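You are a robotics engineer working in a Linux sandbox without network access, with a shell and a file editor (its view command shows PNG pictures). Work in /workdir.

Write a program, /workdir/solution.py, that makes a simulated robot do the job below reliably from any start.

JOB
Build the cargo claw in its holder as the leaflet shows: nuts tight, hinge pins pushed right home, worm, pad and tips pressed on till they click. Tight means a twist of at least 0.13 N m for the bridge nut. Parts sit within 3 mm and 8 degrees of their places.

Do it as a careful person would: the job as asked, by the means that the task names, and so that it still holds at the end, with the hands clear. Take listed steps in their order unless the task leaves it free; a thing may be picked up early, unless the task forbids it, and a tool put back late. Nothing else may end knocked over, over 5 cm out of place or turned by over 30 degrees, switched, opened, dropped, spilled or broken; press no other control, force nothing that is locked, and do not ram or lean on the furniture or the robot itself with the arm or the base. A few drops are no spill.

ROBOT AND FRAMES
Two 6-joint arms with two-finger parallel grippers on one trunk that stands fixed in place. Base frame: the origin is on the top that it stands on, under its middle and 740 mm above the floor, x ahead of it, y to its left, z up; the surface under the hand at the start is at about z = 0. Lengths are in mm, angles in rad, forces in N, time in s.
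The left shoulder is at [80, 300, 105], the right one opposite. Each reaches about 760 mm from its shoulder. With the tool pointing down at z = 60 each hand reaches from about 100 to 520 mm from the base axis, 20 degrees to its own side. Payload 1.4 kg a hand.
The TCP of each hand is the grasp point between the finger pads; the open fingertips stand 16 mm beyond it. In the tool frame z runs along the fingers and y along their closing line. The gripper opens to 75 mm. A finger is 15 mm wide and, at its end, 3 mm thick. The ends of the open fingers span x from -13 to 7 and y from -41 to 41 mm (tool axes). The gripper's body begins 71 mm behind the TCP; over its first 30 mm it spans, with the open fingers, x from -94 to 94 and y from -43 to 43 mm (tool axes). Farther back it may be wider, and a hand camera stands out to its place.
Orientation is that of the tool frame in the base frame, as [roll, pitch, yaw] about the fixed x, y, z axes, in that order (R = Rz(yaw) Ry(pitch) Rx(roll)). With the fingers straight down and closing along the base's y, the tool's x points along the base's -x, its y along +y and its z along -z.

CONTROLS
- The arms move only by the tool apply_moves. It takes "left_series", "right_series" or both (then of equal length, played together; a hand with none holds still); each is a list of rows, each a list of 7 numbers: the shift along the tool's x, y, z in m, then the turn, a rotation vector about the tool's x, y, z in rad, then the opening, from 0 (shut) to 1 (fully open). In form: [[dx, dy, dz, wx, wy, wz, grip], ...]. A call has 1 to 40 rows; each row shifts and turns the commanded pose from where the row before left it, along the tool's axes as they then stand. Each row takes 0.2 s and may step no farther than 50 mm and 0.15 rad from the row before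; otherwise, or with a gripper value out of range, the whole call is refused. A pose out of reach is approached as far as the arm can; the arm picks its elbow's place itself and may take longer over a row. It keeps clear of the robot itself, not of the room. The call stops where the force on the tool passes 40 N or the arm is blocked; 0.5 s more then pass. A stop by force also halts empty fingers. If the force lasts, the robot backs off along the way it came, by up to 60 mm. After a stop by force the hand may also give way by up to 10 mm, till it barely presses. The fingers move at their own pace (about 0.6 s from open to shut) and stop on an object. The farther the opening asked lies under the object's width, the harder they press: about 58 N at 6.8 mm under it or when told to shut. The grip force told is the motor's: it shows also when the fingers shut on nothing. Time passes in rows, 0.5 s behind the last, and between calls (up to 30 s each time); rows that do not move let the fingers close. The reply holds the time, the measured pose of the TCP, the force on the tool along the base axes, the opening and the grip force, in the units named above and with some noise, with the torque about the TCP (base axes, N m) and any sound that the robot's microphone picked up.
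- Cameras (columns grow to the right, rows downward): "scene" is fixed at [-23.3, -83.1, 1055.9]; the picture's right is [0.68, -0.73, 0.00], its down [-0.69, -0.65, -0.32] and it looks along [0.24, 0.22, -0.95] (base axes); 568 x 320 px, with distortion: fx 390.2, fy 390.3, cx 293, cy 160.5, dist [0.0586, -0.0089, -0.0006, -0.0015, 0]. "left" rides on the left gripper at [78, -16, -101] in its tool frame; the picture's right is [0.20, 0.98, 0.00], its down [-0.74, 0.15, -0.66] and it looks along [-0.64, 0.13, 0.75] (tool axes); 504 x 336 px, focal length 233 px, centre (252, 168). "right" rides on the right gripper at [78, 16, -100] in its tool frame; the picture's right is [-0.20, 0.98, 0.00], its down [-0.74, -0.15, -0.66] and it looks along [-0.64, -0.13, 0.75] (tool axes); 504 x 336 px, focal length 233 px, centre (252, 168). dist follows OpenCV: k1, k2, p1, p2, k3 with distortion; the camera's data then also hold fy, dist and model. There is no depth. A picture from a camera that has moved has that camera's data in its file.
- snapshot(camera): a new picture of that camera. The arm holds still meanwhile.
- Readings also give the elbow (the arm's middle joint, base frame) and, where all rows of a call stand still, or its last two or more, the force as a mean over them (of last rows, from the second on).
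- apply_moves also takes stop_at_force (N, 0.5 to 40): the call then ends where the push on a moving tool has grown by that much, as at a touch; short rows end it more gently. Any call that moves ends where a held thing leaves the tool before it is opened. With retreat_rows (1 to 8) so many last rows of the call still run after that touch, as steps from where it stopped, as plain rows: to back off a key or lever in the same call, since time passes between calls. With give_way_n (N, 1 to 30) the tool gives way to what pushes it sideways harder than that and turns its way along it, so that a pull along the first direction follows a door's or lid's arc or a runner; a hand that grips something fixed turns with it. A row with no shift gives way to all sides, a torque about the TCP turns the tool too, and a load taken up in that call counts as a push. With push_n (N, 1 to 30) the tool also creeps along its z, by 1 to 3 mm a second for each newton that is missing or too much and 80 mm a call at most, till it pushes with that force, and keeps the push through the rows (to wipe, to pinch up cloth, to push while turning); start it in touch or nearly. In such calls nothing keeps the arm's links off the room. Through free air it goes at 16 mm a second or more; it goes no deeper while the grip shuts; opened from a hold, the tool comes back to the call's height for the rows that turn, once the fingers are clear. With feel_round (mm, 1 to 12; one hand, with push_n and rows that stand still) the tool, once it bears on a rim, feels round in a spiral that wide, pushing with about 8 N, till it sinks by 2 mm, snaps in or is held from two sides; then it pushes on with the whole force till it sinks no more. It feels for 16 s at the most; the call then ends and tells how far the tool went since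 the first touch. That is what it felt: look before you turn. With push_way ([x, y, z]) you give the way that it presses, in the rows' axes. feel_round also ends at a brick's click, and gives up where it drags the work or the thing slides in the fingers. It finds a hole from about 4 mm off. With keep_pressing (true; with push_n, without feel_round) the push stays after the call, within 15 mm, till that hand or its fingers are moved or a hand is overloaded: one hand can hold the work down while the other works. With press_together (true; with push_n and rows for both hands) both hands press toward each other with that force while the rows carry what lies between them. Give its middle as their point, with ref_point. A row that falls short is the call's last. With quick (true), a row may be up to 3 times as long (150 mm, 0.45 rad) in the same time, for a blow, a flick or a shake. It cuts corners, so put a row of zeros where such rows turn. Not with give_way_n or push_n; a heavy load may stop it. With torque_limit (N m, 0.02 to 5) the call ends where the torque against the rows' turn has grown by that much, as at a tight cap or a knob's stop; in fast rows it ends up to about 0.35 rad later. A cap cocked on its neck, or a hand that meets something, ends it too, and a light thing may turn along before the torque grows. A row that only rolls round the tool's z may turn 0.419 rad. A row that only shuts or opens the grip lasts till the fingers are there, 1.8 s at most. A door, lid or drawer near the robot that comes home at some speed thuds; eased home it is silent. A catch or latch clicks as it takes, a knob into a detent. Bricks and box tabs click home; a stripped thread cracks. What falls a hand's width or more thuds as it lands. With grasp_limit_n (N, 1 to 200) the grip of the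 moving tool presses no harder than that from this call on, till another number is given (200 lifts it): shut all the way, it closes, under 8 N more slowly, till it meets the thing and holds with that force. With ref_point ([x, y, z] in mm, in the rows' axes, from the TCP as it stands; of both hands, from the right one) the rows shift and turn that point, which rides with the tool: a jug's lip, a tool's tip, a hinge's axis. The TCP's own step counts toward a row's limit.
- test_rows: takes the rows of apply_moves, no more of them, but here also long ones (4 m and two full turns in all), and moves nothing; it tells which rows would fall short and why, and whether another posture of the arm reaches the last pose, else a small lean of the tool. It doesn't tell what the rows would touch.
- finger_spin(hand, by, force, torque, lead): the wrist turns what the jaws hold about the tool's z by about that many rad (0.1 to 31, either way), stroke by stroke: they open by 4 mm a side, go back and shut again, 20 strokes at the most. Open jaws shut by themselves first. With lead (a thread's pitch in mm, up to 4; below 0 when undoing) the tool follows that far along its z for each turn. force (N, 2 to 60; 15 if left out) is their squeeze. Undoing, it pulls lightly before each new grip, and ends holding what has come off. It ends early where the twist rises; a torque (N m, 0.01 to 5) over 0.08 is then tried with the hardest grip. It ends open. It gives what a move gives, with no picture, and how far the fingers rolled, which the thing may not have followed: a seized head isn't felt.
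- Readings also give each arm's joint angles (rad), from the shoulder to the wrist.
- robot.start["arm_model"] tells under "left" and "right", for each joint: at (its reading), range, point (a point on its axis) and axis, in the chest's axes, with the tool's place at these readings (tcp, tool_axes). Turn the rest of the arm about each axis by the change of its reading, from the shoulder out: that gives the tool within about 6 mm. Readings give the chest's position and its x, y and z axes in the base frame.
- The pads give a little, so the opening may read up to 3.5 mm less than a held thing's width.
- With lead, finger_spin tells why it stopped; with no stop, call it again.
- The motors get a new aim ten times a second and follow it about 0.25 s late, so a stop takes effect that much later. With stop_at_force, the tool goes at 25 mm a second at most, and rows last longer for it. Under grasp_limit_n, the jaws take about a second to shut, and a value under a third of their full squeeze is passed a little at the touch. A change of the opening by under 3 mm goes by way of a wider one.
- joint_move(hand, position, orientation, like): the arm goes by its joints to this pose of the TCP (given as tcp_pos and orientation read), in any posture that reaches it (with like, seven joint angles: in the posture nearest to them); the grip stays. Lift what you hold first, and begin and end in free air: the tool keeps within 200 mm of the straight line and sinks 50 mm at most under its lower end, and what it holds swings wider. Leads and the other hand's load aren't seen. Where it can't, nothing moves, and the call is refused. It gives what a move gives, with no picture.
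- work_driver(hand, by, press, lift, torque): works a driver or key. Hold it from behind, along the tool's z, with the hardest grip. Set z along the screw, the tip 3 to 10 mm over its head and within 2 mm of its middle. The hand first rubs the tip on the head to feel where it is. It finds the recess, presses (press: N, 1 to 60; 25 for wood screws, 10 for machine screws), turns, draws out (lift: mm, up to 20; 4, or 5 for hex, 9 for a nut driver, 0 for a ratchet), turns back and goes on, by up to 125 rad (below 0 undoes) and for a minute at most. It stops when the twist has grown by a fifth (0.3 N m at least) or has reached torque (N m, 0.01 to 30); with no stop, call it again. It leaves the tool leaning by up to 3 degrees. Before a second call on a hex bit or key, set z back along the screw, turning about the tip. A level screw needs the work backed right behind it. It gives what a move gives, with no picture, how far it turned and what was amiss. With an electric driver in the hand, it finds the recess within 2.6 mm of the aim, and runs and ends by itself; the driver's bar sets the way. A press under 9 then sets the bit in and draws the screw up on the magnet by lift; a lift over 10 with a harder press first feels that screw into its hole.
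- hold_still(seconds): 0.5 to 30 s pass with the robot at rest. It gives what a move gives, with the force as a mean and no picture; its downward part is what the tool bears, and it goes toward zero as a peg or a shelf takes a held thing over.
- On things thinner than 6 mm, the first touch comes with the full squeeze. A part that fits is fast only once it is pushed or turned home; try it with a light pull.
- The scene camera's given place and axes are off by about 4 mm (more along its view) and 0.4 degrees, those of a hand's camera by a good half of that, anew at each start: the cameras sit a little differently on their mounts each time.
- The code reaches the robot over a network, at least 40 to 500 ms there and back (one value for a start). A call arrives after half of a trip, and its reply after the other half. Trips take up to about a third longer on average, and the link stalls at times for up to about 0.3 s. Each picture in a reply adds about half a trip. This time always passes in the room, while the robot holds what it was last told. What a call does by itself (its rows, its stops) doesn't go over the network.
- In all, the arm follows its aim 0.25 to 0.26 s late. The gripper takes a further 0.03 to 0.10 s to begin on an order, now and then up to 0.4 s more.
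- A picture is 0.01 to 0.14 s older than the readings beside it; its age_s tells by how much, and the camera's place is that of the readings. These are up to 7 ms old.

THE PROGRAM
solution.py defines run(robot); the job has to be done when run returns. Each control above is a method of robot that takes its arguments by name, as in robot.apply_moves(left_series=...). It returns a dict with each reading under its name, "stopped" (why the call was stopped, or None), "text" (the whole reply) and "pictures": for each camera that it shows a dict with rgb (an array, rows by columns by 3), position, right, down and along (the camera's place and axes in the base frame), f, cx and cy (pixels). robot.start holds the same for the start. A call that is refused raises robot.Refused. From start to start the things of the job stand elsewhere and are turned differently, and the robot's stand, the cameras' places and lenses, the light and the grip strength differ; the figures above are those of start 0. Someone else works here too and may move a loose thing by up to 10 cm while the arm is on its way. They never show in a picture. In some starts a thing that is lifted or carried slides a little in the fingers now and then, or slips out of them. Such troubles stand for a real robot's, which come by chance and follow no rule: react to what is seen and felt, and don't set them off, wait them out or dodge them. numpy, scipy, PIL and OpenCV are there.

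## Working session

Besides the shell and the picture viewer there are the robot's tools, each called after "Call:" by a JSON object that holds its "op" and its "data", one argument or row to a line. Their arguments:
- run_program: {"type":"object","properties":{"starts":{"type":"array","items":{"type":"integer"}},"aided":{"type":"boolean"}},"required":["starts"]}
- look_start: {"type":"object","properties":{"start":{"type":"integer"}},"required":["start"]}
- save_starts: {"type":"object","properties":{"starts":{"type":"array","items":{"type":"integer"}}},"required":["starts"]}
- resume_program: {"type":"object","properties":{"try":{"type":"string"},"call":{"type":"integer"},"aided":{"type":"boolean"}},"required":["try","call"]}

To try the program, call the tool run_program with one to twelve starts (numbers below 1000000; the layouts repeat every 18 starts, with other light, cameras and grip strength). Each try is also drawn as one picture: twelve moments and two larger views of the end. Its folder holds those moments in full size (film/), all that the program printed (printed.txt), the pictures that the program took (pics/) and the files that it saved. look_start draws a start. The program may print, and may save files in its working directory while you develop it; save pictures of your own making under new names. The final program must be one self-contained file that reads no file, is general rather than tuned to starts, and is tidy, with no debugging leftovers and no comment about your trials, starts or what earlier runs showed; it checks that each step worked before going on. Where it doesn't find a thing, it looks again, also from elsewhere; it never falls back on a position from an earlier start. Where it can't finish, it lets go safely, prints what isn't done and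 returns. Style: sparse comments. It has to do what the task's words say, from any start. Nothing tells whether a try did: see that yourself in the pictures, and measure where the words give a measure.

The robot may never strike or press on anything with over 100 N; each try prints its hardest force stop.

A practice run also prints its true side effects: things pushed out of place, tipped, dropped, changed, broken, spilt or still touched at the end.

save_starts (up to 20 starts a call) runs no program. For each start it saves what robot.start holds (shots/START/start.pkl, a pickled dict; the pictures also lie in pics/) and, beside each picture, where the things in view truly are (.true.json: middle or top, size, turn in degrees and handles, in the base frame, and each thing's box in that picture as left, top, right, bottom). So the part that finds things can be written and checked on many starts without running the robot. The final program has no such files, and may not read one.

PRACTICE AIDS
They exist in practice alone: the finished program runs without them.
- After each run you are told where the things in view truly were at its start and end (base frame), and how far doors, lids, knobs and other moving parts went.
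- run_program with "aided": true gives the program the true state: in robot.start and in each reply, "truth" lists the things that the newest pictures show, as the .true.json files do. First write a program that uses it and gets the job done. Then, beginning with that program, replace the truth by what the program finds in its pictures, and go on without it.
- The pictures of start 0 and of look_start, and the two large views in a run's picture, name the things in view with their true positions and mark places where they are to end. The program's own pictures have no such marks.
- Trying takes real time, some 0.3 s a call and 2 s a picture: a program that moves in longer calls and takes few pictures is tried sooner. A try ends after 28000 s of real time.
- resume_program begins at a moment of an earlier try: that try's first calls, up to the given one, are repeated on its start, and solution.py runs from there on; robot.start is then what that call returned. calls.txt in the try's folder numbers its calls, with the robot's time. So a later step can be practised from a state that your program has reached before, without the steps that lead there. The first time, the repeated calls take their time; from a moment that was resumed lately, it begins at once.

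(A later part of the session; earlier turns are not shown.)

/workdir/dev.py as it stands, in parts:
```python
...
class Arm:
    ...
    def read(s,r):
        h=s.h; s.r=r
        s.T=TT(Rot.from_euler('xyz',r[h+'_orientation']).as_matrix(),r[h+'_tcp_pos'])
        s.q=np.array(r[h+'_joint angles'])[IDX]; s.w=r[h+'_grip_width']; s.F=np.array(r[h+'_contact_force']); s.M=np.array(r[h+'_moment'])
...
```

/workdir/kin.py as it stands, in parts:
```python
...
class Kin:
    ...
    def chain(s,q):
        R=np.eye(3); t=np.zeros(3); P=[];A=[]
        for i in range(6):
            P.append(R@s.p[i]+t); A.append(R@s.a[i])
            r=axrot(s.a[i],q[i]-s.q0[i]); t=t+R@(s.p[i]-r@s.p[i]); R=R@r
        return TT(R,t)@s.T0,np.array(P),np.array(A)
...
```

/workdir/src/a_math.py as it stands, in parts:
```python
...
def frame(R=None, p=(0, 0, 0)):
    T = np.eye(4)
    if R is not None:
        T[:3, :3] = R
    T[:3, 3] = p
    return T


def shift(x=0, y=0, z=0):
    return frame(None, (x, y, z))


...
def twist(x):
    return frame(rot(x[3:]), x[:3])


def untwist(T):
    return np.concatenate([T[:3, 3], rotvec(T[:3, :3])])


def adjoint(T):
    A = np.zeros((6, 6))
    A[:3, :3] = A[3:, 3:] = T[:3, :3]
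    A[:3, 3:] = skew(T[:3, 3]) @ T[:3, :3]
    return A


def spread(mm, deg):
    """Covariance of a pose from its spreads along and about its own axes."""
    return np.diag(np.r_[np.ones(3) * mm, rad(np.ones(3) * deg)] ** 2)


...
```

```bash
cd /workdir && cat src/c_fit.py core.py kin.py dev.py mh.py mj.py
```

```text
# ---------------------------------------------------------------- fitting shapes to pictures

class Picture:
    """One picture of a hand camera, with its colour gradients."""

    def __init__(self, data):
        self.rgb = np.asarray(data["rgb"], np.uint8)
        self.f = float(data["f"])
        self.centre = np.array([data["cx"], data["cy"]], float) - 0.5
        self.size = np.array(self.rgb.shape[1::-1])
        self.smooth = cv2.GaussianBlur(self.rgb.astype(np.float32) @ CHANNELS.T, (0, 0), 0.6)
        gain = (110 / (cv2.blur(self.smooth[..., 0], (9, 9)) + 30))[..., None] ** 0.6 / 32
        self.gx = cv2.Scharr(self.smooth, -1, 1, 0) * gain
        self.gy = cv2.Scharr(self.smooth, -1, 0, 1) * gain
        self.floor = max(1.2, 1.6 * float(np.median(norm(self.gx[::3, ::3], axis=2))))
        self._maps = None

    def project(self, X):
        return self.f * X[..., :2] / np.maximum(X[..., 2:], 1e-3) + self.centre

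    def rays(self, uv):
        return np.concatenate([(uv - self.centre) / self.f, np.ones(np.shape(uv)[:-1] + (1,))], -1)

    def inside(self, uv, margin=3):
        return ((uv > margin) & (uv < self.size - 1 - margin)).all(-1)

    def direction_maps(self):
        """Evidence of an edge across each of eight directions."""
        if self._maps is None:
            self._maps = []
            for a in np.arange(8) * np.pi / 8:
                across = self.gx * np.float32(np.cos(a)) + self.gy * np.float32(np.sin(a))
                along = self.gy * np.float32(np.cos(a)) - self.gx * np.float32(np.sin(a))
                s = np.sqrt(np.einsum("ijk,ijk->ij", across, across)) - np.sqrt(np.einsum("ijk,ijk->ij", along, along))
                s = np.maximum(s - 0.5 * self.floor, 0)
                self._maps.append(cv2.GaussianBlur(s / (s + 5), (0, 0), 1.0))
        return self._maps


def first_hits(items, rays):
    """Depth, item number, solid, material and normal of what camera rays meet among (shape, pose) items."""
    n = len(rays)
    depth, item, solid = np.full(n, np.inf), np.full(n, -1), np.zeros(n, int)
    material, normal = np.zeros(n, int), np.zeros((n, 3))
    for k, (shape, T) in enumerate(items):
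        d, s, nrm = shape.cast(T, rays)
        m = d < depth
        depth[m], item[m], solid[m], material[m], normal[m] = d[m], k, s[m], shape.material[s[m]], nrm[m]
    return depth, item, solid, material, normal


class Outline:
    """The visible edge points of a shape at a pose, and the edges that the picture has near them."""

    def __init__(self, pic, shape, T, others=(), step=2.5):
        self.pic = pic
        edge, t = shape.edge_points(T, pic.f, step)
        A, B = shape.V[shape.ends[edge, 0]], shape.V[shape.ends[edge, 1]]
        X = A + (B - A) * t[:, None]
        P = apply(T, X)
        uv = pic.project(P)
        d = pic.project(apply(T, X + (B - A) * 0.01)) - uv
        n = np.c_[-d[:, 1], d[:, 0]] / (norm(d, axis=1)[:, None] + 1e-12)
        keep = np.flatnonzero(pic.inside(uv) & (P[:, 2] > 20))
        edge, t, X, P, uv, n = (a[keep] for a in (edge, t, X, P, uv, n))
        hits = first_hits([(shape, T), *others], pic.rays(np.vstack([uv - 0.5 * n, uv + 0.5 * n])))
        depth, item, solid, material, normal = (a.reshape(2, len(uv), *a.shape[1:]) for a in hits)
        z = P[:, 2]
        own = (item == 0) & (solid == shape.owner[edge]) & (depth < z * 1.04)
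        hidden = ((depth < z * 0.985) & ~own).any(0)
        depth = np.minimum(depth, 1e4)
        crease = (normal[0] * normal[1]).sum(1) < 0.85
        differs = material[0] != material[1]
        seen = own.any(0) & ~hidden & (differs | crease | (abs(depth[0] - depth[1]) > 0.05 * z))
        self.edge, self.t, self.X, self.uv, self.n = (a[seen] for a in (edge, t, X, uv, n))
        material = material[:, seen]
        self.rim = (item[0] != item[1])[seen]
        self.weight = np.where(differs[seen], 1.0, 0.6)
        self.change = COLOUR[material[1]] - COLOUR[material[0]]
        sure = np.where(STEADY[material].all(0), 25, 75)
        self.change[abs(self.change[:, 0]) < sure, 0] = 0
        self.change[norm(self.change, axis=1) < 18] = 0

    def __len__(self):
        return len(self.X)

    def best_shifts(self, reach, count=1):
        """Whole-pixel shifts that lay the outline best on the picture's edges, with their scores."""
        maps, total = self.pic.direction_maps(), np.zeros((2 * reach + 1,) * 2, np.float32)
        maps = [cv2.copyMakeBorder(m, *[reach] * 4, cv2.BORDER_CONSTANT, value=0.1) for m in maps]
        way = np.round(np.arctan2(self.n[:, 1], self.n[:, 0]) * 8 / np.pi).astype(int) % 8
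        for (u, v), k, w in zip(np.round(self.uv).astype(int), way, self.weight):
            total += np.float32(w) * maps[k][v:v + 2 * reach + 1, u:u + 2 * reach + 1]
        peaks = np.argwhere(total >= cv2.dilate(total, np.ones((7, 7), np.uint8)))
        peaks = peaks[np.argsort(-total[peaks[:, 0], peaks[:, 1]])[:count]]
        return [(np.array([u, v]) - reach, total[v, u] / self.weight.sum()) for v, u in peaks]

    def search(self, reach):
        """Finds the edge candidates along each normal."""
        pic, s = self.pic, np.arange(-reach, reach + 0.1, 0.5)
        at = (self.uv[:, None] + self.n[:, None] * s[None, :, None]).astype(np.float32)
        gx, gy = (cv2.remap(g, at, None, cv2.INTER_CUBIC, borderMode=cv2.BORDER_CONSTANT) for g in (pic.gx, pic.gy))
        nx, ny = self.n[:, :1, None], self.n[:, 1:, None]
        g = gx * nx + gy * ny
        size, stray = norm(g, axis=2), norm(gy * nx - gx * ny, axis=2)
        e = self.change / (norm(self.change, axis=1)[:, None] + 1e-9)
        g[self.change[:, 0] == 0, :, 0] *= 0.25
        agree = np.einsum("ijk,ik->ij", g, e) / (norm(g, axis=2) + 1e-9)
        gate = np.where(self.change.any(1)[:, None], np.clip((agree + 0.3) / 0.7, 0.03, 1), 1)
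        left, mid, right = size[:, :-2], size[:, 1:-1], size[:, 2:]
        strength = np.maximum(mid - 0.8 * stray[:, 1:-1] - 0.7 * pic.floor, 0)
        strength = strength / (strength + 4) * gate[:, 1:-1] * ((mid >= left) & (mid > right))
        offset = s[1:-1] + 0.25 * (left - right) / np.minimum(left - 2 * mid + right, -1e-6)
        top = np.argsort(-strength, axis=1)[:, :4]
        self.strength = np.take_along_axis(strength, top, 1)
        self.offset = np.clip(np.take_along_axis(offset, top, 1), -reach, reach)

    def match(self, T, sigma):
        """Residuals, their weights and their derivatives by a twist of the shape."""
        P = apply(T, self.X)
        gap = self.offset - ((self.pic.project(P) - self.uv) * self.n).sum(1)[:, None]
        like = self.strength * np.exp(-0.5 * (gap / sigma) ** 2)
        share = like / (like.sum(1)[:, None] + 0.12)
        w = share.sum(1)
        residual = (share * gap).sum(1) / (w + 1e-9)
        g = np.c_[self.n, -(self.n * P[:, :2]).sum(1) / P[:, 2]] * (self.pic.f / P[:, 2:]) @ T[:3, :3]
        return residual, w * self.weight, np.c_[g, np.cross(self.X, g)]


class Fit:
    """A shape's pose in the camera, refined from a prior (T0, cov) by the picture's edges."""

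    def __init__(self, pic, shape, T0, cov, others=(), start=None, rounds=(3.0, 1.5), step=2.5, noise=0.8):
        prior = inv(cov)
        self.T = T0 if start is None else start
        self.score, self.count, self.info, self.surprise = 0.0, 0, np.zeros((6, 6)), 0.0
        for wide in rounds:
            line = self.line = Outline(pic, shape, self.T, others, step)
            if len(line) < 6:
                self.score = 0.0
                return
            line.search(2 * wide + 1)
            for sigma in np.geomspace(wide, max(0.7, wide / 2.5), 6):
                r, w, J = line.match(self.T, sigma)
                self.info = J.T @ (J * w[:, None]) / noise ** 2
                pull = J.T @ (w * r) / noise ** 2 - prior @ untwist(inv(T0) @ self.T)
                self.T = self.T @ twist(np.linalg.solve(self.info + prior, pull))
            self.residual, self.w, _ = line.match(self.T, 0.7)
            self.score, self.count = self.w.sum() / line.weight.sum(), len(line)
        off = untwist(inv(T0) @ self.T)
        self.surprise = float(np.sqrt(off @ prior @ off))
        self.cov = inv(self.info + prior)


def search_fit(pic, shape, T0, cov, others=(), reach=20, tries=2, step=2.5):
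    """Like Fit, but first slides the outline over the picture by up to reach pixels."""
    line = Outline(pic, shape, T0, others, 1.6 * step)
    if len(line) < 6:
        return Fit(pic, shape, T0, cov, others, step=step)
    line.search(2)
    J = line.match(T0, 1)[2]
    gain = np.linalg.solve(J.T @ J + inv(cov), J.T @ line.n)
    fits, shifts = [], line.best_shifts(int(reach), tries)
    for d, score in shifts:
        if score > 0.8 * shifts[0][1]:
            fits.append(Fit(pic, shape, T0, cov, others, T0 @ twist(gain @ d), (4.0, 2.5, 1.3), step))
    return max(fits, key=lambda f: f.score - 0.01 * f.surprise)
import glob,os,sys,pickle,time
for _f in ('a_math','b_solid','c_fit'): exec(compile(open(f'/workdir/src/{_f}.py').read(),f'/workdir/src/{_f}.py','exec'))
from tools import montage
np.set_printoptions(precision=2,suppress=True,linewidth=170)
def camT(p):
    return frame(Rotation.from_matrix(np.array([p['right'],p['down'],p['along']]).T).as_matrix(),p['position'])
def draw(pic,lines,k=3,win=None,gam=0.7):
    "lines: list of (uv, colour or weights)"
    im=pic.rgb[:,:,::-1]
    if win is None: win=(0,0,504,336)
    x0,y0,w,h=win
    M=np.array([[k,0,-k*x0+(k-1)/2],[0,k,-k*y0+(k-1)/2]],float)
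    o=cv2.warpAffine(im,M,(int(w*k),int(h*k)),flags=cv2.INTER_CUBIC); o=(255*np.clip(o/230.,0,1)**gam).astype(np.uint8)
    for uv,c in lines:
        for i,p in enumerate(uv):
            q=M@[p[0],p[1],1]
            cc=c if isinstance(c,tuple) else ((0,200,0) if c[i]>0.3 else (0,0,255))
            cv2.circle(o,(int(q[0]*8),int(q[1]*8)),8,cc,-1,cv2.LINE_AA,3)
    return o
def fituv(f): return (f.line.pic.project(apply(f.T,f.line.X)),f.w)
def refine(builder,P,obs,fixed=(),iters=4,psig=3.0,wide=2.0,verbose=True):
    """obs: list of dict(pic,T,T0,cov,others). joint fit of parameters and poses"""
    keys=[k for k in P if k not in fixed]; P=dict(P); P0=dict(P)
    for it in range(iters):
        sh=Shape(builder(P)); dV=[]
        for k in keys:
            Q=dict(P); Q[k]+=0.01; dV.append((np.vstack([V for V,_ in builder(Q)])-sh.V)/0.01)
        dV=np.array(dV); A=np.eye(len(keys))/psig**2; b=np.array([(P0[k]-P[k]) for k in keys])/psig**2; sc=[]
        for o in obs:
            f=Fit(o['pic'],sh,o['T0'],o['cov'],o.get('others',()),o['T'],(wide if it<iters-2 else 1.2,))
            o['T']=f.T; o['fit']=f; l=f.line; sc.append(f.score)
            if f.count<6: continue
            r,w,J=l.match(f.T,wide*0.7 if it<iters-2 else 0.8)
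            e=sh.ends[l.edge]; dX=dV[:,e[:,0]]*(1-l.t)[None,:,None]+dV[:,e[:,1]]*l.t[None,:,None]
            K=np.einsum('knj,nj->nk',dX,J[:,:3]); pr=inv(o['cov'])
            Hjj=J.T@(J*w[:,None])+pr; Hjk=J.T@(K*w[:,None]); gj=J.T@(w*r)-pr@untwist(inv(o['T0'])@f.T)
            A+=K.T@(K*w[:,None])-Hjk.T@np.linalg.solve(Hjj,Hjk); b+=K.T@(w*r)-Hjk.T@np.linalg.solve(Hjj,gj)
        d=np.linalg.solve(A,b)
        for k,x in zip(keys,d): P[k]+=x
    sd=np.sqrt(np.diag(inv(A)))
    if verbose: print('score',np.mean(sc).round(3),', '.join('%s=%.2f'%(k,P[k])+('?' if s>0.25 else '') for k,s in zip(keys,sd)))
    return P
import numpy as np, pickle
from scipy.spatial.transform import Rotation as Rot
IDX=[0,1,3,4,5,6]
def rv(v): return Rot.from_rotvec(v).as_matrix()
def lg(R): return Rot.from_matrix(R).as_rotvec()
def TT(R,p):
    T=np.eye(4); T[:3,:3]=R; T[:3,3]=p; return T
def axrot(a,t):
    x,y,z=a; K=np.array([[0,-z,y],[z,0,-x],[-y,x,0]])
    return np.eye(3)+np.sin(t)*K+(1-np.cos(t))*K@K
class Kin:
    def __init__(s,m,chest=(0,0,105)):
        s.q0=np.array(m['at'])[IDX]; s.lim=np.array(m['range'])[IDX]
        s.p=np.array(m['point'])[IDX]+chest; a=np.array(m['axis'])[IDX]; s.a=a/np.linalg.norm(a,axis=1)[:,None]
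        s.T0=TT(Rot.from_matrix(np.array(m['tool_axes']).T).as_matrix(),np.array(m['tcp'])+chest)
    def chain(s,q):
        R=np.eye(3); t=np.zeros(3); P=[];A=[]
        for i in range(6):
            P.append(R@s.p[i]+t); A.append(R@s.a[i])
            r=axrot(s.a[i],q[i]-s.q0[i]); t=t+R@(s.p[i]-r@s.p[i]); R=R@r
        return TT(R,t)@s.T0,np.array(P),np.array(A)
    def fk(s,q): return s.chain(q)[0]
    def jac(s,q):
        T,P,A=s.chain(q); return T,np.vstack([np.cross(A,T[:3,3]-P).T,A.T])
    def ik(s,G,q,n=40):
        q=np.array(q,float); W=np.array([1,1,1,150,150,150.])
        for _ in range(n):
            T,J=s.jac(q); e=np.r_[G[:3,3]-T[:3,3],lg(G[:3,:3]@T[:3,:3].T)]*W
            if np.linalg.norm(e)<0.02: break
            J=J*W[:,None]; d=np.linalg.solve(J.T@J+4*np.eye(6),J.T@e); q=q+d*min(1,0.4/np.abs(d).max())
        return q,np.linalg.norm(e)
    def margin(s,q): return np.minimum(q-s.lim[:,0],s.lim[:,1]-q)
import sys, time, pickle, numpy as np, cv2
from kin import *
np.set_printoptions(precision=2,suppress=True,linewidth=170)
DOWN=np.diag([-1,1,-1.])
def Rz(a): return rv([0,0,a])
def Ry(a): return rv([0,a,0])
def Rx(a): return rv([a,0,0])
rad=np.radians
def tool(az,tilt,roll=0):
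    "az: direction of lean (deg), tilt outward, roll about own z (ccw from above)"
    return Rz(rad(az))@Ry(-rad(tilt))@Rz(rad(roll))@DOWN
class Arm:
    def __init__(s,robot,h,model=None):
        s.robot=robot; s.h=h
        m=robot.start.get('arm_model') or pickle.load(open('/workdir/shots/0/start.pkl','rb'))['arm_model']
        s.K=Kin(m[h]); s.read(robot.start); s.cmd=s.T.copy(); s.g=s.w/75; s.log=[]
        s.base=s.K.p[0][:2]
    def read(s,r):
        h=s.h; s.r=r
        s.T=TT(Rot.from_euler('xyz',r[h+'_orientation']).as_matrix(),r[h+'_tcp_pos'])
        s.q=np.array(r[h+'_joint angles'])[IDX]; s.w=r[h+'_grip_width']; s.F=np.array(r[h+'_contact_force']); s.M=np.array(r[h+'_moment'])
    def az(s,p): return np.degrees(np.arctan2(p[1]-s.base[1],p[0]-s.base[0]))
    def rows(s,Ts,g=None,**kw):
        rows=[]; C=s.cmd
        if g is not None: s.g=g
        for T in Ts:
            D=np.linalg.inv(C)@T; rows.append([*(D[:3,3]/1000).tolist(),*lg(D[:3,:3]).tolist(),float(s.g)]); C=T
        for i in range(0,len(rows),40):
            r=s.robot.apply_moves(**{s.h+'_series':rows[i:i+40]},**kw); s.read(r)
            notes=[l for l in r['text'].split('\n') if not any(l.startswith(k) for k in ('clock','left_','right_','chest')) and 'allow a turn' not in l]
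            if notes: print('   note',notes)
            if r['stopped'] or 'out of reach' in r['text']:
                print('STOP',r['stopped']); s.cmd=s.T.copy(); return r
        s.cmd=C
        return r
    def line(s,G,step=30,g=None,**kw):
        D=lg(s.cmd[:3,:3].T@G[:3,:3]); d=G[:3,3]-s.cmd[:3,3]
        n=int(max(1,np.ceil(np.linalg.norm(d)/step),np.ceil(np.linalg.norm(D)/0.12)))
        return s.rows([TT(s.cmd[:3,:3]@rv(D*k/n),s.cmd[:3,3]+d*k/n) for k in range(1,n+1)],g,**kw)
    def jline(s,G,g=None,force=False):
        q0,_=s.K.ik(s.cmd,s.q); q1,e=s.K.ik(G,q0)
        if e>0.1 or s.K.margin(q1).min()<0.01:
            print('unreachable',G[:3,3],e,s.K.margin(q1)); return None
        n=1
        while True:
            Ts=[s.K.fk(q0+(q1-q0)*k/n) for k in range(n+1)]
            if all(np.linalg.norm(a[:3,3]-b[:3,3])<35 and np.linalg.norm(lg(a[:3,:3].T@b[:3,:3]))<0.13 for a,b in zip(Ts,Ts[1:])): break
            n+=1
        return s.rows(Ts[1:],g)
    def snap(s,tag=''):
        r=s.robot.snapshot(camera=s.h); p=r['pictures'][s.h]
        s.log.append(dict(tag=tag,h=s.h,pic=p,T=s.T.copy(),q=s.q.copy(),cmd=s.cmd.copy(),w=s.w,F=s.F,M=s.M,truth=r.get('truth')))
        return p
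    def save(s): pickle.dump(s.log,open(s.h+'.pkl','wb'))
def lean(a,t): return Rz(rad(a))@Ry(-rad(t))@DOWN
def which(robot):
    p=robot.start['pictures']['scene']['position']
    return int(np.argmin([np.linalg.norm(pickle.load(open(f'/workdir/shots/{s}/start.pkl','rb'))['pictures']['scene']['position']-p) for s in range(18)]))
from core import *
PH=dict(pl=79,pr=6,pz=6,sc=69,b=53,br=4,bz=9,c0=53,c1=63,cw=14,cz=14,t0=47,tw=10,tz=12,px=27.5,por=4.5,poz=72.2,sr=2.4,sz=93.6,
 u0=34,u1=60,w=13,wi=6.5,top=72,ch=3,fl=47,wall=58,wu=56,ru=46.8,rz=58.6,rr=5,hr=2.5,kx=14,kxi=10.7,k0=-13.8,k0i=-10.8,k1=34,k1i=31,kz=30,cs=58)
def holder(p):
    g=type('o',(),p)
    S=[(box(-g.pl,g.pl,-g.pl,g.pl,g.pz-0.2,g.pz,g.pr),'plate'),(box(-g.b,g.b,-g.b,g.b,g.pz,g.bz,g.br),'grey')]
    for k in range(4):
        S+=placed(turn_z(90*k),[(box(g.c0,g.c1,-g.cw,g.cw,g.pz,g.cz),'black'),(box(g.t0,g.c0,-g.tw,g.tw,g.bz,g.tz),'black'),(rod(2.2,g.cz,g.cz+0.8,g.cs),'bright')])
        o=[(g.u0,g.bz),(g.u1,g.bz),(g.u1,g.top-g.ch),(g.u1-g.ch,g.top),(g.u0+g.ch,g.top),(g.u0,g.top-g.ch)]
        c=[(slab(o,g.wi,g.w),'grey'),(slab(o,-g.w,-g.wi),'grey'),(box(g.u0,g.u1,-g.wi,g.wi,g.bz,g.fl),'grey'),(box(g.wu,g.u1,-g.wi,g.wi,g.fl,g.wall),'grey'),(box(g.u0,g.wv,-g.wi,g.wi,g.fl,g.wall2),'grey'),
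           (slab(circle(g.rr,g.ru,g.rz),-g.w-0.05,-g.w+1),'brass'),(slab(circle(g.hr,g.ru,g.rz),-g.w-0.1,-g.w+1),'hole')]
        S+=placed(turn_z(45+90*k),c)
    for s in (-1,1):
        S+=[(rod(g.por,g.bz,g.poz,s*g.px),'post'),(loft((circle(g.sr,s*g.px),g.poz),(circle(g.sr,s*g.px),g.sz-2),(circle(g.sr-1,s*g.px),g.sz)),'bright')]
        S+=[(box(*sorted((s*g.kx,s*g.kxi)),g.k0,g.k1,g.bz,g.kz),'grey')]
    S+=[(box(-g.kxi,g.kxi,g.k0,g.k0i,g.bz,g.kz),'grey'),(box(-g.kxi,g.kxi,g.k1i,g.k1,g.bz,g.kz),'grey')]
    return S
if __name__=='__main__':
    L=[l for r in ('005','004') for l in pickle.load(open(f'runs/{r}_start0/left.pkl','rb')) if l['tag']=='holder']
    sh=Shape(holder(PH)); H=shift(329,129,0)@turn_z(2); obs=[]
    for l in L:
        pic=Picture(l['pic']); C=camT(l['pic'])
        a=rad(-32); W=frame(rot(rad(4.7)*np.array([-np.sin(a),np.cos(a),0]))); c=np.array([200,210,250.]); C=shift(*c)@W@shift(*-c)@C
        T0=inv(C)@H; A=adjoint(inv(T0)); cov=A@spread(8,2)@A.T
        t=time.time(); f=search_fit(pic,sh,T0,cov,reach=30); print(round(f.score,2),f.count,round(f.surprise,1),round(time.time()-t,2),end=' | ')
        obs.append(dict(pic=pic,T=f.T,T0=T0,cov=cov))
    P=refine(holder,PH,obs,fixed=('pl',),iters=8,wide=2.5)
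    pickle.dump((P,[o['T'] for o in obs]),open('h0.pkl','wb'))
    montage([draw(obs[i]['pic'],[fituv(obs[i]['fit'])],3.5,(140,0,240,200)) for i in (1,7,10,11)],2,'v/a.png')
from core import *
PJ=dict(ft=3.8,f0=6.4,f1=6.3,b0=-5,b1=-8.5,b2=-17.3,b3=-30,t0=2.5,t1=3.3,t2=4.9,t3=7.4,t4=23,z0=14,z1=8,z2=0,z3=-14.3,z4=-51.4,i0=-0.3,i1=3.1)
def jaw(p):
    g=type('o',(),p); zs=[g.z0,g.z1,g.z2,g.z3,g.z4]
    fr=lambda z:g.ft if z==g.z0 else g.f0+(g.f1-g.f0)*(16-z)/72; ii=lambda z:g.i0+(g.i1-g.i0)*(16-z)/72
    lay=[(rect(b,fr(z),ii(z),t),z) for b,t,z in zip((g.b0,g.b1,g.b2,g.b3,g.b3-25),(g.t0,g.t1,g.t2,g.t3,g.t4),zs)]
    return [(loft(a,b),'jaw') for a,b in zip(lay,lay[1:])]
def jaws(p,w):
    J=placed(shift(0,w/2),jaw(p)); return J+[(V*[1,-1,1],m) for V,m in J]
BODY=Shape([(box(-90,14,-75,75,-100,-54),'jaw')])
if __name__=='__main__':
    G=[]
    for d in sorted(glob.glob('runs/007*')):
        for h in ('left','right'):
            L=[l for l in pickle.load(open(f'{d}/{h}.pkl','rb')) if l['tag']=='grip']
            T0=inv(camT(L[0]['pic']))@L[0]['T']; G.append(dict(T0=T0,T=T0.copy(),obs=[(Picture(l['pic']),l['w']) for l in L[:5]]))
    P=dict(PJ); keys=[k for k in P if k not in ('z0','z1','z2','t4')]
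    for it in range(12):
        wide=[5,4,3,3,2,2,2,2,1.2,1.2,1,1][it]
        A=np.eye(len(keys))/25; b=np.array([PJ[k]-P[k] for k in keys])/25; st=[]; sc=[]
        for g in G:
            Ad=adjoint(inv(g['T0'])); pr=inv(Ad@spread([1.5,1.5,2.5],0.25)@Ad.T)
            Hjj=pr.copy(); gj=-pr@untwist(inv(g['T0'])@g['T']); Hjk=np.zeros((6,len(keys))); g['l']=[]
            for pic,w in g['obs']:
                sh=Shape(jaws(P,w)); l=Outline(pic,sh,g['T'],[(BODY,g['T'])]); l.change[:]=0; l.search(2*wide+1); r,wt,J=l.match(g['T'],wide); wt=wt*np.where(l.rim,1,0.3)*0.3
                dV=np.array([(np.vstack([V for V,_ in jaws({**P,k:P[k]+0.01},w)])-sh.V)/0.01 for k in keys])
                e=sh.ends[l.edge]; dX=dV[:,e[:,0]]*(1-l.t)[None,:,None]+dV[:,e[:,1]]*l.t[None,:,None]; K=np.einsum('knj,nj->nk',dX,J[:,:3])
                Hjj+=J.T@(J*wt[:,None]); Hjk+=J.T@(K*wt[:,None]); gj+=J.T@(wt*r); A+=K.T@(K*wt[:,None]); b+=K.T@(wt*r); g['l'].append((l,wt*3.3)); sc.append(np.sqrt((wt*r*r).sum()/wt.sum()))
            A-=Hjk.T@np.linalg.solve(Hjj,Hjk); b-=Hjk.T@np.linalg.solve(Hjj,gj); st.append((Hjj,Hjk,gj))
        d=np.linalg.solve(A,b)
        for k,x in zip(keys,d): P[k]+=x
        for g,(Hjj,Hjk,gj) in zip(G,st): g['T']=g['T']@twist(np.linalg.solve(Hjj,gj-Hjk@d))
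    print(np.mean(sc),{k:round(float(v),2) for k,v in P.items()})
    D=np.array([untwist(g['T0']@inv(g['T']))*[1,1,1,57.3,57.3,57.3] for g in G]); print(D.mean(0),D.std(0))
    pickle.dump((P,[g['T'] for g in G]),open('jaw.pkl','wb'))
    montage([draw(G[i]['obs'][j][0],[(G[i]['l'][j][0].uv,G[i]['l'][j][1])],2.8,(100,100,300,200)) for i,j in ((0,1),(1,1),(10,3),(11,2))],2,'v/a.png')
```

```bash
cd /workdir && cat solution.py calib1.py calib2.py calib3.py tools.py; ls runs; ls start0/pics shots/0 shots/0/pics; python -c "
import pickle
s=pickle.load(open('shots/0/start.pkl','rb'))
import json
print(s['arm_model'])
print(open('shots/0/pics/'+sorted(__import__('os').listdir('shots/0/pics'))[-1]).read()[:3000])
"
```

```text
import sys; sys.path.insert(0,'/workdir')
from dev import *
def run(robot):
    t0=time.time(); s=which(robot); hy=pickle.load(open('/workdir/holders.pkl','rb'))[s][1]; c=np.array([330,hy,0]); rng=np.random.default_rng(s)
    L=Arm(robot,'left'); R=Arm(robot,'right')
    def park(A): A.jline(TT(lean(0,20),[280,A.base[1],230]))
    for A in (L,R):
        A.line(TT(A.cmd[:3,:3]@Ry(rad(20))if 0 else lean(A.az(A.T[:3,3]),20),A.T[:3,3]+[0,0,80])); park(A)
    for A in (L,R):
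        for g in (1,0.75,0.5,0.3,0.15,0):
            A.rows([A.cmd],g); A.snap('grip')
        A.rows([A.cmd],1)
        n=0; a=A.az(c)
        for _ in range(3000):
            b=a+rng.uniform(-115,115); t=rng.uniform(-8,35); 
            Rm=Rz(rad(a))@Ry(-rad(t))@Rx(rad(rng.uniform(-20,20)))@Rz(rad(b-a))@DOWN
            z=rng.uniform(125,200); p=c+[0,0,z]+Rz(rad(b))@[-rng.uniform(0,130),rng.uniform(-50,50),0]
            if p[0]>400 or (p[1]>hy+60 and z<165): continue
            G=TT(Rm,p); cam=G@[78,0,-100,1]; d=Rm.T@(c+[0,0,30]-cam[:3])
            ang=np.degrees(np.arctan2(-d[0],d[2]))
            if not 15<ang<42 or abs(d[1])>0.45*d[2] or cam[0]>470: continue
            q,e=A.K.ik(G,A.q)
            if e>0.1 or A.K.margin(q).min()<0.04 or np.linalg.norm(p[:2]-A.base)<170: continue
            if A.jline(G): A.snap('holder'); n+=1
            if n>=22: break
        if s in (9,5):
            A.jline(TT(lean(a,20),c+[-40,0,170])); q0,_=A.K.ik(A.cmd,A.q); rec=[]
            for j in (range(6) if (s==9)==(A is L) else ()):
                d=0
                for st in (1,1,1,1,-1,-1,-1,-1,-1,-1,-1,1,1,1):
                    d+=st*0.012; q=q0.copy(); q[j]+=d; A.rows([A.K.fk(q)]); rec.append((j,d,A.K.ik(A.T,A.q)[0]-q0,A.F.copy()))
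            pickle.dump(rec,open(A.h+'_steps.pkl','wb'))
        park(A)
    if s==9:
        L.jline(TT(lean(-60,30),[300,40,260]))
        for roll in (0,-60,-110,45,90):
            L.jline(TT(lean(-45,35)@Rz(rad(roll)),[300,50,260]))
            R.jline(TT(lean(55,62),[245,-55,300])); R.snap('mutual'); R.log[-1]['other']=L.T.copy()
    L.save(); R.save(); print(s,t0,time.time()-t0)
from mh import *
import mj
from kin import Kin
PJ,JT=pickle.load(open('jaw.pkl','rb')); P=pickle.load(open('h1.pkl','rb')); sh=Shape(holder(P)); HY=pickle.load(open('holders.pkl','rb'))
J75=Shape(mj.jaws(PJ,75)+mj.BODY.solids); out=[]; k=0
for d in sorted(glob.glob('runs/007*')):
    s=int(d.split('start')[1])
    for h in ('left','right'):
        CT=JT[k]; k+=1; sc=[]
        for l in pickle.load(open(f'{d}/{h}.pkl','rb')):
            if l['tag']!='holder': continue
            pic=Picture(l['pic']); C=l['T']@inv(CT); b=np.array([60,300 if h=='left' else -300,0]); v=unit((C[:3,3]-b)*[1,1,0])
            c=b+v*170+[0,0,250]; C=shift(*c)@frame(rot(rad(4.5)*np.cross(UP,v)))@shift(*-c)@C
            T0=inv(C)@shift(330,HY[s][1],0); A=adjoint(inv(T0)); cov=A@spread(8,2)@A.T
            f=search_fit(pic,sh,T0,cov,[(J75,CT)],reach=35); sc.append(f.score)
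            out.append(dict(s=s,h=h,l=l,CT=CT,T=f.T,T0=T0,cov=cov,score=f.score,count=f.count,info=f.info))
        print(s,h,len(sc),np.round(sorted(sc)[:4],2),np.median(sc).round(2))
pickle.dump(out,open('cal1.pkl','wb'))
from mh import *
import mj
PJ,JT=pickle.load(open('jaw.pkl','rb')); P=pickle.load(open('h1.pkl','rb')); P.update(wu=55,wv=37,wall2=P['wall']); D=pickle.load(open('cal1.pkl','rb'))
J75=Shape(mj.jaws(PJ,75)+mj.BODY.solids)
for i,o in enumerate(D): o['CT']=JT[i//22]
obs=[dict(pic=Picture(o['l']['pic']),T=o['T'],T0=o['T0'],cov=o['cov'],others=[(J75,o['CT'])]) for o in D[::3]]
P=refine(holder,P,obs,fixed=('pl','pz','sc'),iters=5,wide=1.8); pickle.dump(P,open('h2.pkl','wb')); del obs
sh=Shape(holder(P))
for o in D:
    f=Fit(Picture(o['l']['pic']),sh,o['T0'],o['cov'],[(J75,o['CT'])],o['T']); o.update(T=f.T,info=f.info,score=f.score); o['l']['pic']['rgb']=None
pickle.dump(D,open('cal2.pkl','wb'))
from core import *
from kin import Kin
from scipy.optimize import least_squares
D=pickle.load(open('cal2.pkl','rb')); HY=pickle.load(open('holders.pkl','rb'))
def torque(K,q):
    T,P,A=K.chain(q)
    pts=[((P[1]+P[2])/2,1.47,1),(P[2]*0.5+P[3]*0.5,0.98,2),(P[4],0.47,3),(P[5],0.4,4),(apply(T,[-44,0,-95]),0.75,5)]
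    return np.array([sum(A[j]@np.cross(p-P[j],[0,0,-9.81e-3*m]) for p,m,k in pts if k>=j) for j in range(6)])
for s in sorted({o['s'] for o in D}):
  for h in ('left','right'):
    K=Kin(pickle.load(open(f'shots/{s}/start.pkl','rb'))['arm_model'][h]); O=[o for o in D if o['s']==s and o['h']==h and o['score']>0.58]
    for o in O:
        l=o['l']; o['q']=K.ik(l['T'],l['q'])[0]; o['e']=K.ik(l['cmd'],l['q'])[0]-o['q']; o['tau']=torque(K,o['q']); o['K']=K
        H=shift(330,HY[s][1],0); o['dq']=K.ik(H@inv(o['T'])@o['CT'],o['q'])[0]-o['q']
    if s in (9,5):
        print(s,h)
        for o in O[:12]: print((o['dq']*1000).round(),o['tau'].round(1),(o['e']*1000).round())
pickle.dump([o for o in D if 'q' in o],open('cal3.pkl','wb'))
import cv2, numpy as np, json, pickle, glob, os
def montage(ims, cols, out, scale=1, labels=None):
    ims=[cv2.imread(i) if isinstance(i,str) else i for i in ims]
    ims=[cv2.resize(i,None,fx=scale,fy=scale,interpolation=cv2.INTER_CUBIC if scale>=1 else cv2.INTER_AREA) for i in ims]
    h=max(i.shape[0] for i in ims); w=max(i.shape[1] for i in ims)
    rows=(len(ims)+cols-1)//cols
    M=np.zeros((rows*h,cols*w,3),np.uint8)
    for k,i in enumerate(ims):
        r,c=divmod(k,cols); M[r*h:r*h+i.shape[0],c*w:c*w+i.shape[1]]=i
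        if labels: cv2.putText(M,str(labels[k]),(c*w+3,r*h+14),0,0.5,(0,255,255),1)
    cv2.imwrite(out,M)
002_start5
003_start0
004_start0
005_start0
006_start0
007_start12
007_start13
007_start15
007_start2
007_start5
007_start9
shots/0:
pics
start.pkl

shots/0/pics:
000_left.json
000_left.png
000_left.true.json
000_right.json
000_right.png
000_right.true.json
000_scene.json
000_scene.png
000_scene.true.json

start0/pics:
000_left.json
000_left.png
000_right.json
000_right.png
000_scene.json
000_scene.png
{'left': {'at': [0.00977, 0.43267, 0.0, 1.37096, 1.3446, 1.55858, 0.01536], 'range': [[-2.58309, 3.01942], [-1.53589, 2.05949], [0.0, 0.0], [0.03491, 3.05433], [-1.53589, 1.53589], [0.03491, 3.10669], [-2.05949, 2.05949]], 'point': [[60.0, 300.0, -40.9], [80.0, 299.8, 0.0], [80.0, 299.8, 0.0], [190.7, 298.7, 239.7], [442.9, 296.3, 241.6], [481.9, 295.9, 167.3], [442.2, 295.9, 132.3]], 'axis': [[0.0, 0.0, -1.0], [0.0097, 1.0, 0.0], [0.0, 0.0, 0.0], [0.0097, 1.0, 0.0], [0.0097, 1.0, 0.0], [0.9999, -0.0097, -0.0066], [0.0068, 0.0122, 0.9999]], 'slides': [False, False, False, False, False, False, False], 'tcp': [397.3, 294.0, 1.6], 'tool_axes': [[-1.0, -0.0056, 0.0068], [-0.0057, 0.9999, -0.0121], [-0.0068, -0.0122, -0.9999]]}, 'right': {'at': [0.0082, 0.44157, 0.0, 1.28474, 1.42489, 1.55823, 0.01571], 'range': [[-2.58309, 3.01942], [-1.53589, 2.05949], [0.0, 0.0], [0.03491, 3.05433], [-1.53589, 1.53589], [0.03491, 3.10669], [-2.05949, 2.05949]], 'point': [[60.0, -300.0, -40.9], [80.0, -299.8, 0.0], [80.0, -299.8, 0.0], [192.8, -298.9, 238.7], [444.2, -296.8, 260.0], [482.9, -296.5, 185.6], [443.1, -296.4, 150.7]], 'axis': [[0.0, 0.0, 1.0], [-0.0082, 1.0, 0.0], [0.0, 0.0, 0.0], [-0.0082, 1.0, 0.0], [-0.0082, 1.0, 0.0], [-0.9999, -0.0082, 0.0096], [-0.0097, 0.0125, -0.9999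]], 'slides': [False, False, False, False, False, False, False], 'tcp': [397.8, -294.5, 20.2], 'tool_axes': [[-0.9999, 0.0076, 0.0098], [0.0077, 0.9999, 0.0124], [-0.0097, 0.0125, -0.9999]]}}
{"time_s": 0.0, "things": [{"name": "claw servo", "centre": [158.0, 52.0, 22.0], "size": [55.0, 20.0, 44.0], "yaw": -138.0, "tilt": 0, "foot_top_z": [0.0, 44.0], "box": [300, 195, 308, 215]}, {"name": "bronze bush", "centre": [269.0, 33.0, 5.0], "size": [16.0, 16.0, 10.0], "yaw": -163.0, "tilt": 0, "foot_top_z": [0.0, 10.0], "box": [333, 180, 339, 186]}, {"name": "bearing bridge", "centre": [124.0, -173.0, 9.0], "size": [23.0, 67.0, 18.0], "yaw": 23.0, "tilt": 0, "foot_top_z": [0.0, 18.0], "box": [346, 268, 372, 281]}, {"name": "toothed finger", "centre": [389.0, 438.0, 61.0], "size": [62.0, 12.0, 101.0], "yaw": -13.0, "tilt": 0, "foot_top_z": [10.0, 111.0]}, {"name": "hinge pin", "centre": [220.0, 476.0, 6.0], "size": [12.0, 12.0, 47.0], "yaw": -69.0, "tilt": 90, "foot_top_z": [0.0, 12.0], "box": [209, 92, 216, 105]}, {"name": "toothed finger", "centre": [376.0, 381.0, 61.0], "size": [62.0, 12.0, 101.0], "yaw": -13.0, "tilt": 0, "foot_top_z": [10.0, 111.0], "box": [263, 62, 282, 88]}, {"name": "toothed finger", "centre": [362.0, 325.0, 61.0], "size": [62.0, 12.0, 101.0], "yaw": -13.0, "tilt": 0, "foot_top_z": [10.0, 111.0], "box": [273, 79, 293, 102]}, {"name": "hinge pin", "centre": [229.0, 324.0, 6.0], "size": [12.0, 12.0, 47.0], "yaw": -104.0, "tilt": 90, "foot_top_z": [0.0, 12.0], "box": [244, 122, 259, 133]}, {"name": "toothed finger", "centre": [349.0, 268.0, 61.0], "size": [62.0, 12.0, 101.0], "yaw": -13.0, "tilt": 0, "foot_top_z": [10.0, 111.0], "box": [283, 92, 304, 117]}, {"name": "hinge pin", "centre": [140.0, 211.0, 6.0], "size": [12.0, 12.0, 47.0], "yaw": -85.0, "tilt":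 90, "foot_top_z": [0.0, 12.0], "box": [251, 167, 263, 181]}, {"name": "worm gear", "centre": [206.0, -102.0, 16.0], "size": [23.0, 23.0, 32.0], "yaw": 67.0, "tilt": 0, "foot_top_z": [0.0, 32.0], "box": [354, 227, 363, 237]}, {"name": "bridge nut", "centre": [265.0, -74.0, 7.0], "size": [17.0, 17.0, 14.0], "yaw": 100.0, "tilt": 0, "foot_top_z": [0.0, 14.0], "box": [361, 206, 368, 213]}, {"name": "bridge nut", "centre": [323.0, -150.0, 7.0], "size": [17.0, 17.0, 14.0], "yaw": -178.0, "tilt": 0, "foot_top_z": [0.0, 14.0], "box": [396, 209, 404, 216]}, {"name": "palm pad", "centre": [247.0, -314.0, 8.0], "size": [22.0, 22.0, 16.0], "yaw": -115.0, "tilt": 0, "foot_top_z": [0.0, 16.0], "box": [427, 273, 438, 283]}, {"name": "rubber tip", "centre": [284.0, -24.0, 10.0], "size": [15.0, 15.0, 20.0], "yaw": 68.0, "tilt": 0, "foot_top_z": [0.0, 20.0], "box": [351, 188, 359, 196]}, {"name": "rubber tip", "centre": [324.0, -55.0, 10.0], "size": [15.0, 15.0, 20.0], "yaw": 103.0, "tilt": 0, "foot_top_z": [0.0, 20.0], "box": [369, 185, 376, 193]}]}
```

View /workdir/start0/pics/000_scene.png

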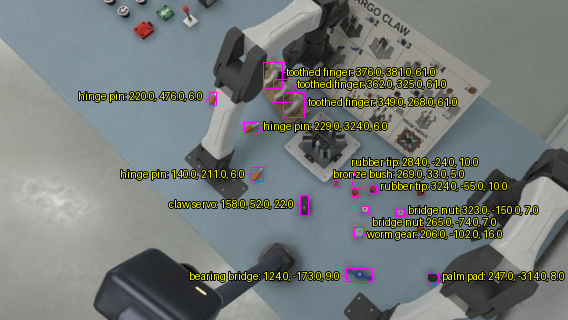

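```bash
cd /workdir && rm -f cal1.pkl && cat > calib4.py <<'EOF'
from core import *
from kin import Kin
D=pickle.load(open('cal3.pkl','rb')); HY=pickle.load(open('holders.pkl','rb'))
arms=sorted({(o['s'],o['h']) for o in D}); starts=sorted({o['s'] for o in D})
def fit(feats,gl,verbose=True,noise=(0.3,0.1)):
    # feats: list of (name, joint, fn(o), sigma_shared, sigma_per_arm)
    names=[];sig=[]
    def add(n,s): names.append(n); sig.append(s); return len(names)-1
    ish=[add((f[0],f[1]),f[3]) for f in feats]
    iar={a:[add((a,f[0],f[1]),f[4]) for f in feats] for a in arms}
    icam={a:[add((a,'cam',k),s) for k,s in enumerate([0.5,0.5,1,0.004,0.004,0.004])] for a in arms}
    ibase={a:[add((a,'base',k),s) for k,s in enumerate(gl.get('base',[1e-3]*3+[1e-6]*3))] for a in arms}
    ih={s:[add((s,'H',k),v) for k,v in enumerate([20,20,0.2])] for s in starts}
    iz=add('z',10); isc=add('scale',0.05)
    sig=np.array(sig); x=np.zeros(len(sig))
    for it in range(6):
        A=np.diag(1/sig**2); b=-x/sig**2; res=[]; chi=[]
        for o in D:
            a=(o['s'],o['h']); K=o['K']; dq=np.zeros(6); G=np.zeros((6,len(x)))
            for f,i,j in zip(feats,ish,iar[a]):
                v=f[2](o); G[f[1],i]+=v; G[f[1],j]+=v
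            dq=G@x; T,P,Ax=K.chain(o['q']+dq); bp=shift(*K.p[0]); Bm=bp@twist(x[ibase[a]])@inv(bp)
            C=Bm@T@inv(o['CT'])@twist(x[icam[a]])
            hx=x[ih[o['s']]]; H=shift(330+hx[0],HY[o['s']][1]+hx[1],x[iz])@frame(rot([0,0,hx[2]]))
            M=o['T'].copy(); M[:3,3]*=1+x[isc]
            r=untwist(inv(H)@C@M)
            Ah=adjoint(inv(H)); J=Ah@np.vstack([np.cross(P,Ax).T,Ax.T])@G
            J[:,icam[a]]=Ah@adjoint(C); J[:,ibase[a]]=Ah@adjoint(bp)
            J[0,ih[o['s']][0]]=-1;J[1,ih[o['s']][1]]=-1;J[5,ih[o['s']][2]]=-1;J[2,iz]=-1
            J[:3,isc]=(inv(H)@C)[:3,:3]@o['T'][:3,3]
            W=inv(inv(o['info']+1e-6*np.eye(6))+spread(*noise))
            c=r@W@r; w=1/(1+c/30)
            A+=w*J.T@W@J; b-=w*J.T@W@r; res.append(r); chi.append(c)
            o['r']=r; o['rq']=np.linalg.lstsq(Ah@np.vstack([np.cross(P,Ax).T,Ax.T]),-r,rcond=None)[0]
        x=x+np.linalg.solve(A,b)
    res=np.array(res)*[1,1,1,57.3,57.3,57.3]; sd=np.sqrt(np.diag(inv(A)))
    print('rms',res.std(0),'med chi',np.median(chi).round(1),'z %.2f+-%.2f scale %.4f+-%.4f'%(x[iz],sd[iz],x[isc],sd[isc]))
    if verbose:
        for k,f in enumerate(feats):
            v=np.array([x[iar[a][k]] for a in arms]); print(f[0],f[1]+1,'%.1f+-%.1f'%(1000*x[ish[k]],1000*sd[ish[k]]),(1000*(v+x[ish[k]])).round().astype(int) if f[4]>1e-5 else '')
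        print({s:(x[ih[s]]*[1,1,57.3]+[330,HY[s][1],0]).round(1).tolist() for s in starts})
    return x,names
if __name__=='__main__':
    off=[('off',j,lambda o:1,0.05,0.05) for j in range(6)]
    fit(off,{},False)
    comp=[('tau',j,lambda o,j=j:o['tau'][j],0.05,0.002) for j in range(1,5)]
    fit(off+comp,{},False)
    back=[('back',j,lambda o,j=j:np.tanh(o['e'][j]/0.004),0.05,0.005) for j in range(6)]
    fit(off+comp+back,{})
    print((np.array([o['rq'] for o in D]).std(0)*1000).round(1))
EOF
python calib4.py
```

```text
rms [2.23 2.12 1.04 0.42 0.41 1.02] med chi 108.1 z 4.15+-0.48 scale 0.0082+-0.0008
rms [2.2  2.06 1.   0.41 0.4  1.03] med chi 102.8 z 4.96+-0.51 scale 0.0076+-0.0008
rms [1.54 1.55 0.79 0.31 0.3  0.4 ] med chi 26.5 z 4.38+-0.41 scale 0.0013+-0.0007
off 1 0.9+-13.9 [-22  29  -4 -17  21  12  -7   8  12 -28   4   5]
off 2 2.0+-13.9 [ 18  -3  -3 -20  14   5  12   2   5  -8   3   1]
off 3 12.1+-14.5 [ 6 -3 35 30 13 14 -1 -2  7 23  9 27]
off 4 20.2+-13.9 [ 42 -32  42  53  45  53  42  13 -19   3   4  17]
off 5 7.4+-13.9 [ 12  26 -50  -6  36  40  14  -4   6 -32  13  42]
off 6 3.4+-13.9 [  2  25  -7  23   1 -41 -28   3 -27  40  47   6]
tau 2 0.1+-0.6 [ 1  0  0  2 -1  0  0  0  0  0  0 -1]
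tau 3 -2.0+-0.9 [-2 -1 -4 -2 -2 -1 -1  0 -1 -1 -3 -5]
tau 4 2.9+-1.0 [ 4  2 -1  4  4  4  4  2  4  4  2  2]
tau 5 0.6+-1.3 [ 1 -2  0  0  1  2  4  2  0  1 -1 -1]
back 1 -3.8+-1.4 [-5 -4 -2 -6 -4 -4 -4 -3 -1 -3 -5 -3]
back 2 -1.1+-1.4 [-2  0  0 -2 -2 -1 -2 -1  0 -1 -1 -2]
back 3 -0.6+-1.4 [-1 -1  1  0  0  0 -1 -1 -2 -1 -1 -1]
back 4 1.6+-1.4 [ 1  2  5  6 -3 -2  1  0  1  2  4  1]
back 5 0.3+-1.4 [-1  1  2  3 -3 -4 -1 -1  3  1  2  2]
back 6 10.8+-1.5 [ 17  15  20  15 -13 -12   6   5  11  11  29  27]
{2: [331.6, -162.6, 1.7], 5: [313.9, -21.2, -1.1], 9: [312.8, -20.2, 0.0], 12: [321.1, -63.2, 0.7], 13: [328.9, 30.4, -1.3], 15: [325.8, -71.0, -0.4]}
[3.2 3.8 6.8 7.1 6.1 8. ]
```

```bash
cd /workdir && cat > calib5.py <<'EOF'
from calib4 import *
# last motion direction
for a in arms:
    O=[o for o in D if (o['s'],o['h'])==a]; prev=O[0]['q']
    for o in O: o['dq_prev']=o['q']-prev; prev=o['q']
qm=np.mean([o['q'] for o in D],0); print(qm,np.std([o['q'] for o in D],0))
off=[('off',j,lambda o:1,0.05,0.05) for j in range(6)]
comp=[('tau',j,lambda o,j=j:o['tau'][j],0.05,0.002) for j in range(1,5)]
back=[('back',j,lambda o,j=j:np.tanh(o['e'][j]/0.004),0.05,0.01) for j in range(6)]
mot=[('mot',j,lambda o,j=j:np.tanh(o['dq_prev'][j]/0.02),0.05,0.01) for j in range(6)]
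slope=[('slope',j,lambda o,j=j:o['q'][j]-qm[j],0.05,0.03) for j in range(6)]
quad=[('quad',j,lambda o,j=j:(o['q'][j]-qm[j])**2,0.05,0.03) for j in range(6)]
sg=[('sg',j,lambda o,j=j:np.tanh(o['tau'][j]/0.1),0.05,0.01) for j in range(3,6)]
B={'base':[2,2,2,0.01,0.01,0.01]}
for n,f,g in (('mot',off+comp+mot,{}),('back+base',off+comp+back,B),('slope',off+comp+back+slope,{}),('slope+quad',off+comp+back+slope+quad,{}),('sg',off+comp+back+sg,{})):
    print(n); fit(f,g,False)
fit(off+comp+back+mot+slope+quad+sg,B)
print((np.array([o['rq'] for o in D]).std(0)*1000).round(1))
EOF
python calib5.py
```

```text
[0.84 0.19 1.49 1.16 1.6  0.03] [0.2  0.24 0.3  0.2  0.21 1.08]
mot
rms [1.55 1.53 0.81 0.3  0.29 0.41] med chi 25.6 z 4.42+-0.41 scale 0.0002+-0.0007
back+base
rms [1.48 1.52 0.62 0.29 0.29 0.39] med chi 20.9 z 5.56+-0.72 scale -0.0005+-0.0007
slope
rms [1.5  1.51 0.79 0.31 0.29 0.38] med chi 23.8 z 2.52+-0.78 scale -0.0054+-0.0012
slope+quad
rms [1.47 1.47 0.78 0.29 0.28 0.37] med chi 21.6 z 2.54+-0.82 scale -0.0048+-0.0013
sg
rms [1.52 1.55 0.79 0.31 0.29 0.39] med chi 25.5 z 4.08+-0.41 scale 0.0012+-0.0007
rms [1.33 1.38 0.57 0.26 0.25 0.32] med chi 12.4 z 3.83+-1.06 scale -0.0082+-0.0014
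off 1 0.5+-14.1 [-22  31  -1 -22  25   6  -9   8  11 -27   7   2]
off 2 0.6+-17.6 [ 22   8   3 -12  12  -3  -1 -14  -8   1   2  -3]
off 3 25.4+-18.8 [12 29 34 25 30 29 28 21 28 35 36 24]
off 4 -22.1+-15.9 [ -7 -62 -10  17  -1  17  -6 -39 -66 -41 -48 -40]
off 5 -1.3+-13.9 [ -3  21 -53 -22  30  28   7 -11  -8 -48   5  37]
off 6 4.8+-13.9 [  9  22  -6  18   1 -38 -27   4 -26  44  54   8]
tau 2 0.9+-1.6 [1 1 0 0 0 1 2 2 1 2 1 0]
tau 3 -2.2+-2.1 [-1 -2 -3 -1 -3 -2 -2 -1 -2 -2 -4 -2]
tau 4 6.4+-2.0 [ 6  5  6 10  7  7  7  5  6  6  5  8]
tau 5 7.5+-20.4 [8 7 8 8 8 7 8 8 8 7 8 8]
back 1 -2.3+-2.9 [-1  0 -2 -6 -1 -3 -2 -1  0 -3 -2 -7]
back 2 -0.5+-2.9 [-3  0  1  0  0 -2 -1 -1  1 -1 -1  2]
back 3 0.0+-2.9 [ 1 -1  1 -4  0  0  0 -2  1  0  3  2]
back 4 1.9+-2.9 [ 5  1  6  7 -3 -1 -1  1  6  0  5 -2]
back 5 0.5+-2.9 [-2  2  5  4  0  0 -3  0  0  3 -3  0]
back 6 6.0+-3.0 [-5  4 10  5 -4 -2  0  4  6  3 12 38]
mot 1 -1.2+-2.9 [-2 -3 -3  0 -2 -1 -2 -2 -1 -1 -3  5]
mot 2 -0.7+-2.9 [ 2  1 -1  1 -3  0 -1  1 -3  0 -1 -5]
mot 3 -0.4+-2.9 [ 0  0  0  6  0  0  0  2 -4 -1 -5 -3]
mot 4 -0.2+-2.9 [-4  0 -1 -1  1 -1  3  0 -5  3 -2  5]
mot 5 -0.0+-2.9 [ 2 -1 -3 -2 -2 -5  2  0  2 -2  6  3]
mot 6 4.7+-3.0 [ 24   8  10  11 -10 -11   7   0   2   9  18 -13]
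slope 1 -5.3+-8.7 [-11   9  -5  -5 -19   5  -9  -7   0  -4  -7 -12]
slope 2 -9.7+-14.3 [-25 -13  -2 -18 -11 -15 -17 -20 -11  -6  10   7]
slope 3 -7.2+-8.7 [-22   6  -7 -22 -10 -11 -11 -10  -8   1   5   0]
slope 4 2.6+-8.9 [  5   9  13   5  -4 -12  -6   1   2  -3  10  12]
slope 5 1.5+-14.5 [ 11  15  -5 -10  -1  24  -7  12   1   0  -9 -13]
slope 6 0.5+-8.5 [-3  4  3  0  0  0 -2  2  4 -2  0  2]
quad 1 7.9+-9.5 [-10  23 -13  46 -19 -21   5  10  84  15   5 -28]
quad 2 -14.8+-9.7 [ 15  -9 -29  -9  -3 -13 -18   7  -4 -26 -36 -58]
quad 3 1.4+-8.9 [-15  -8   1 -27   0  -4  13   3  11  29   1  14]
quad 4 -7.2+-9.1 [ -10   -7   42 -104   12   -6  -11  -10    1  -27   16   13]
quad 5 0.9+-8.9 [-24  20  -4  22  11 -17  -3  -8  19 -18  40 -28]
quad 6 0.0+-8.5 [ 3  1  0  1  0  0  0  1  1 -2 -1 -4]
sg 4 33.0+-8.0 [34  4 33 36 34 35 34 37 32 40 32 47]
sg 5 0.6+-3.0 [ 5  4 -4 -4  3  8  0  4  0  0 -4 -5]
sg 6 -18.3+-48.3 [-18 -19 -18 -18 -18 -19 -18 -18 -18 -18 -18 -19]
{2: [329.5, -161.9, 2.1], 5: [313.0, -21.8, -1.2], 9: [309.7, -22.2, -0.3], 12: [319.2, -61.3, 0.8], 13: [325.1, 30.0, -1.3], 15: [323.3, -72.9, -0.5]}
[2.5 3.4 5.4 6.  5.2 6.6]
```

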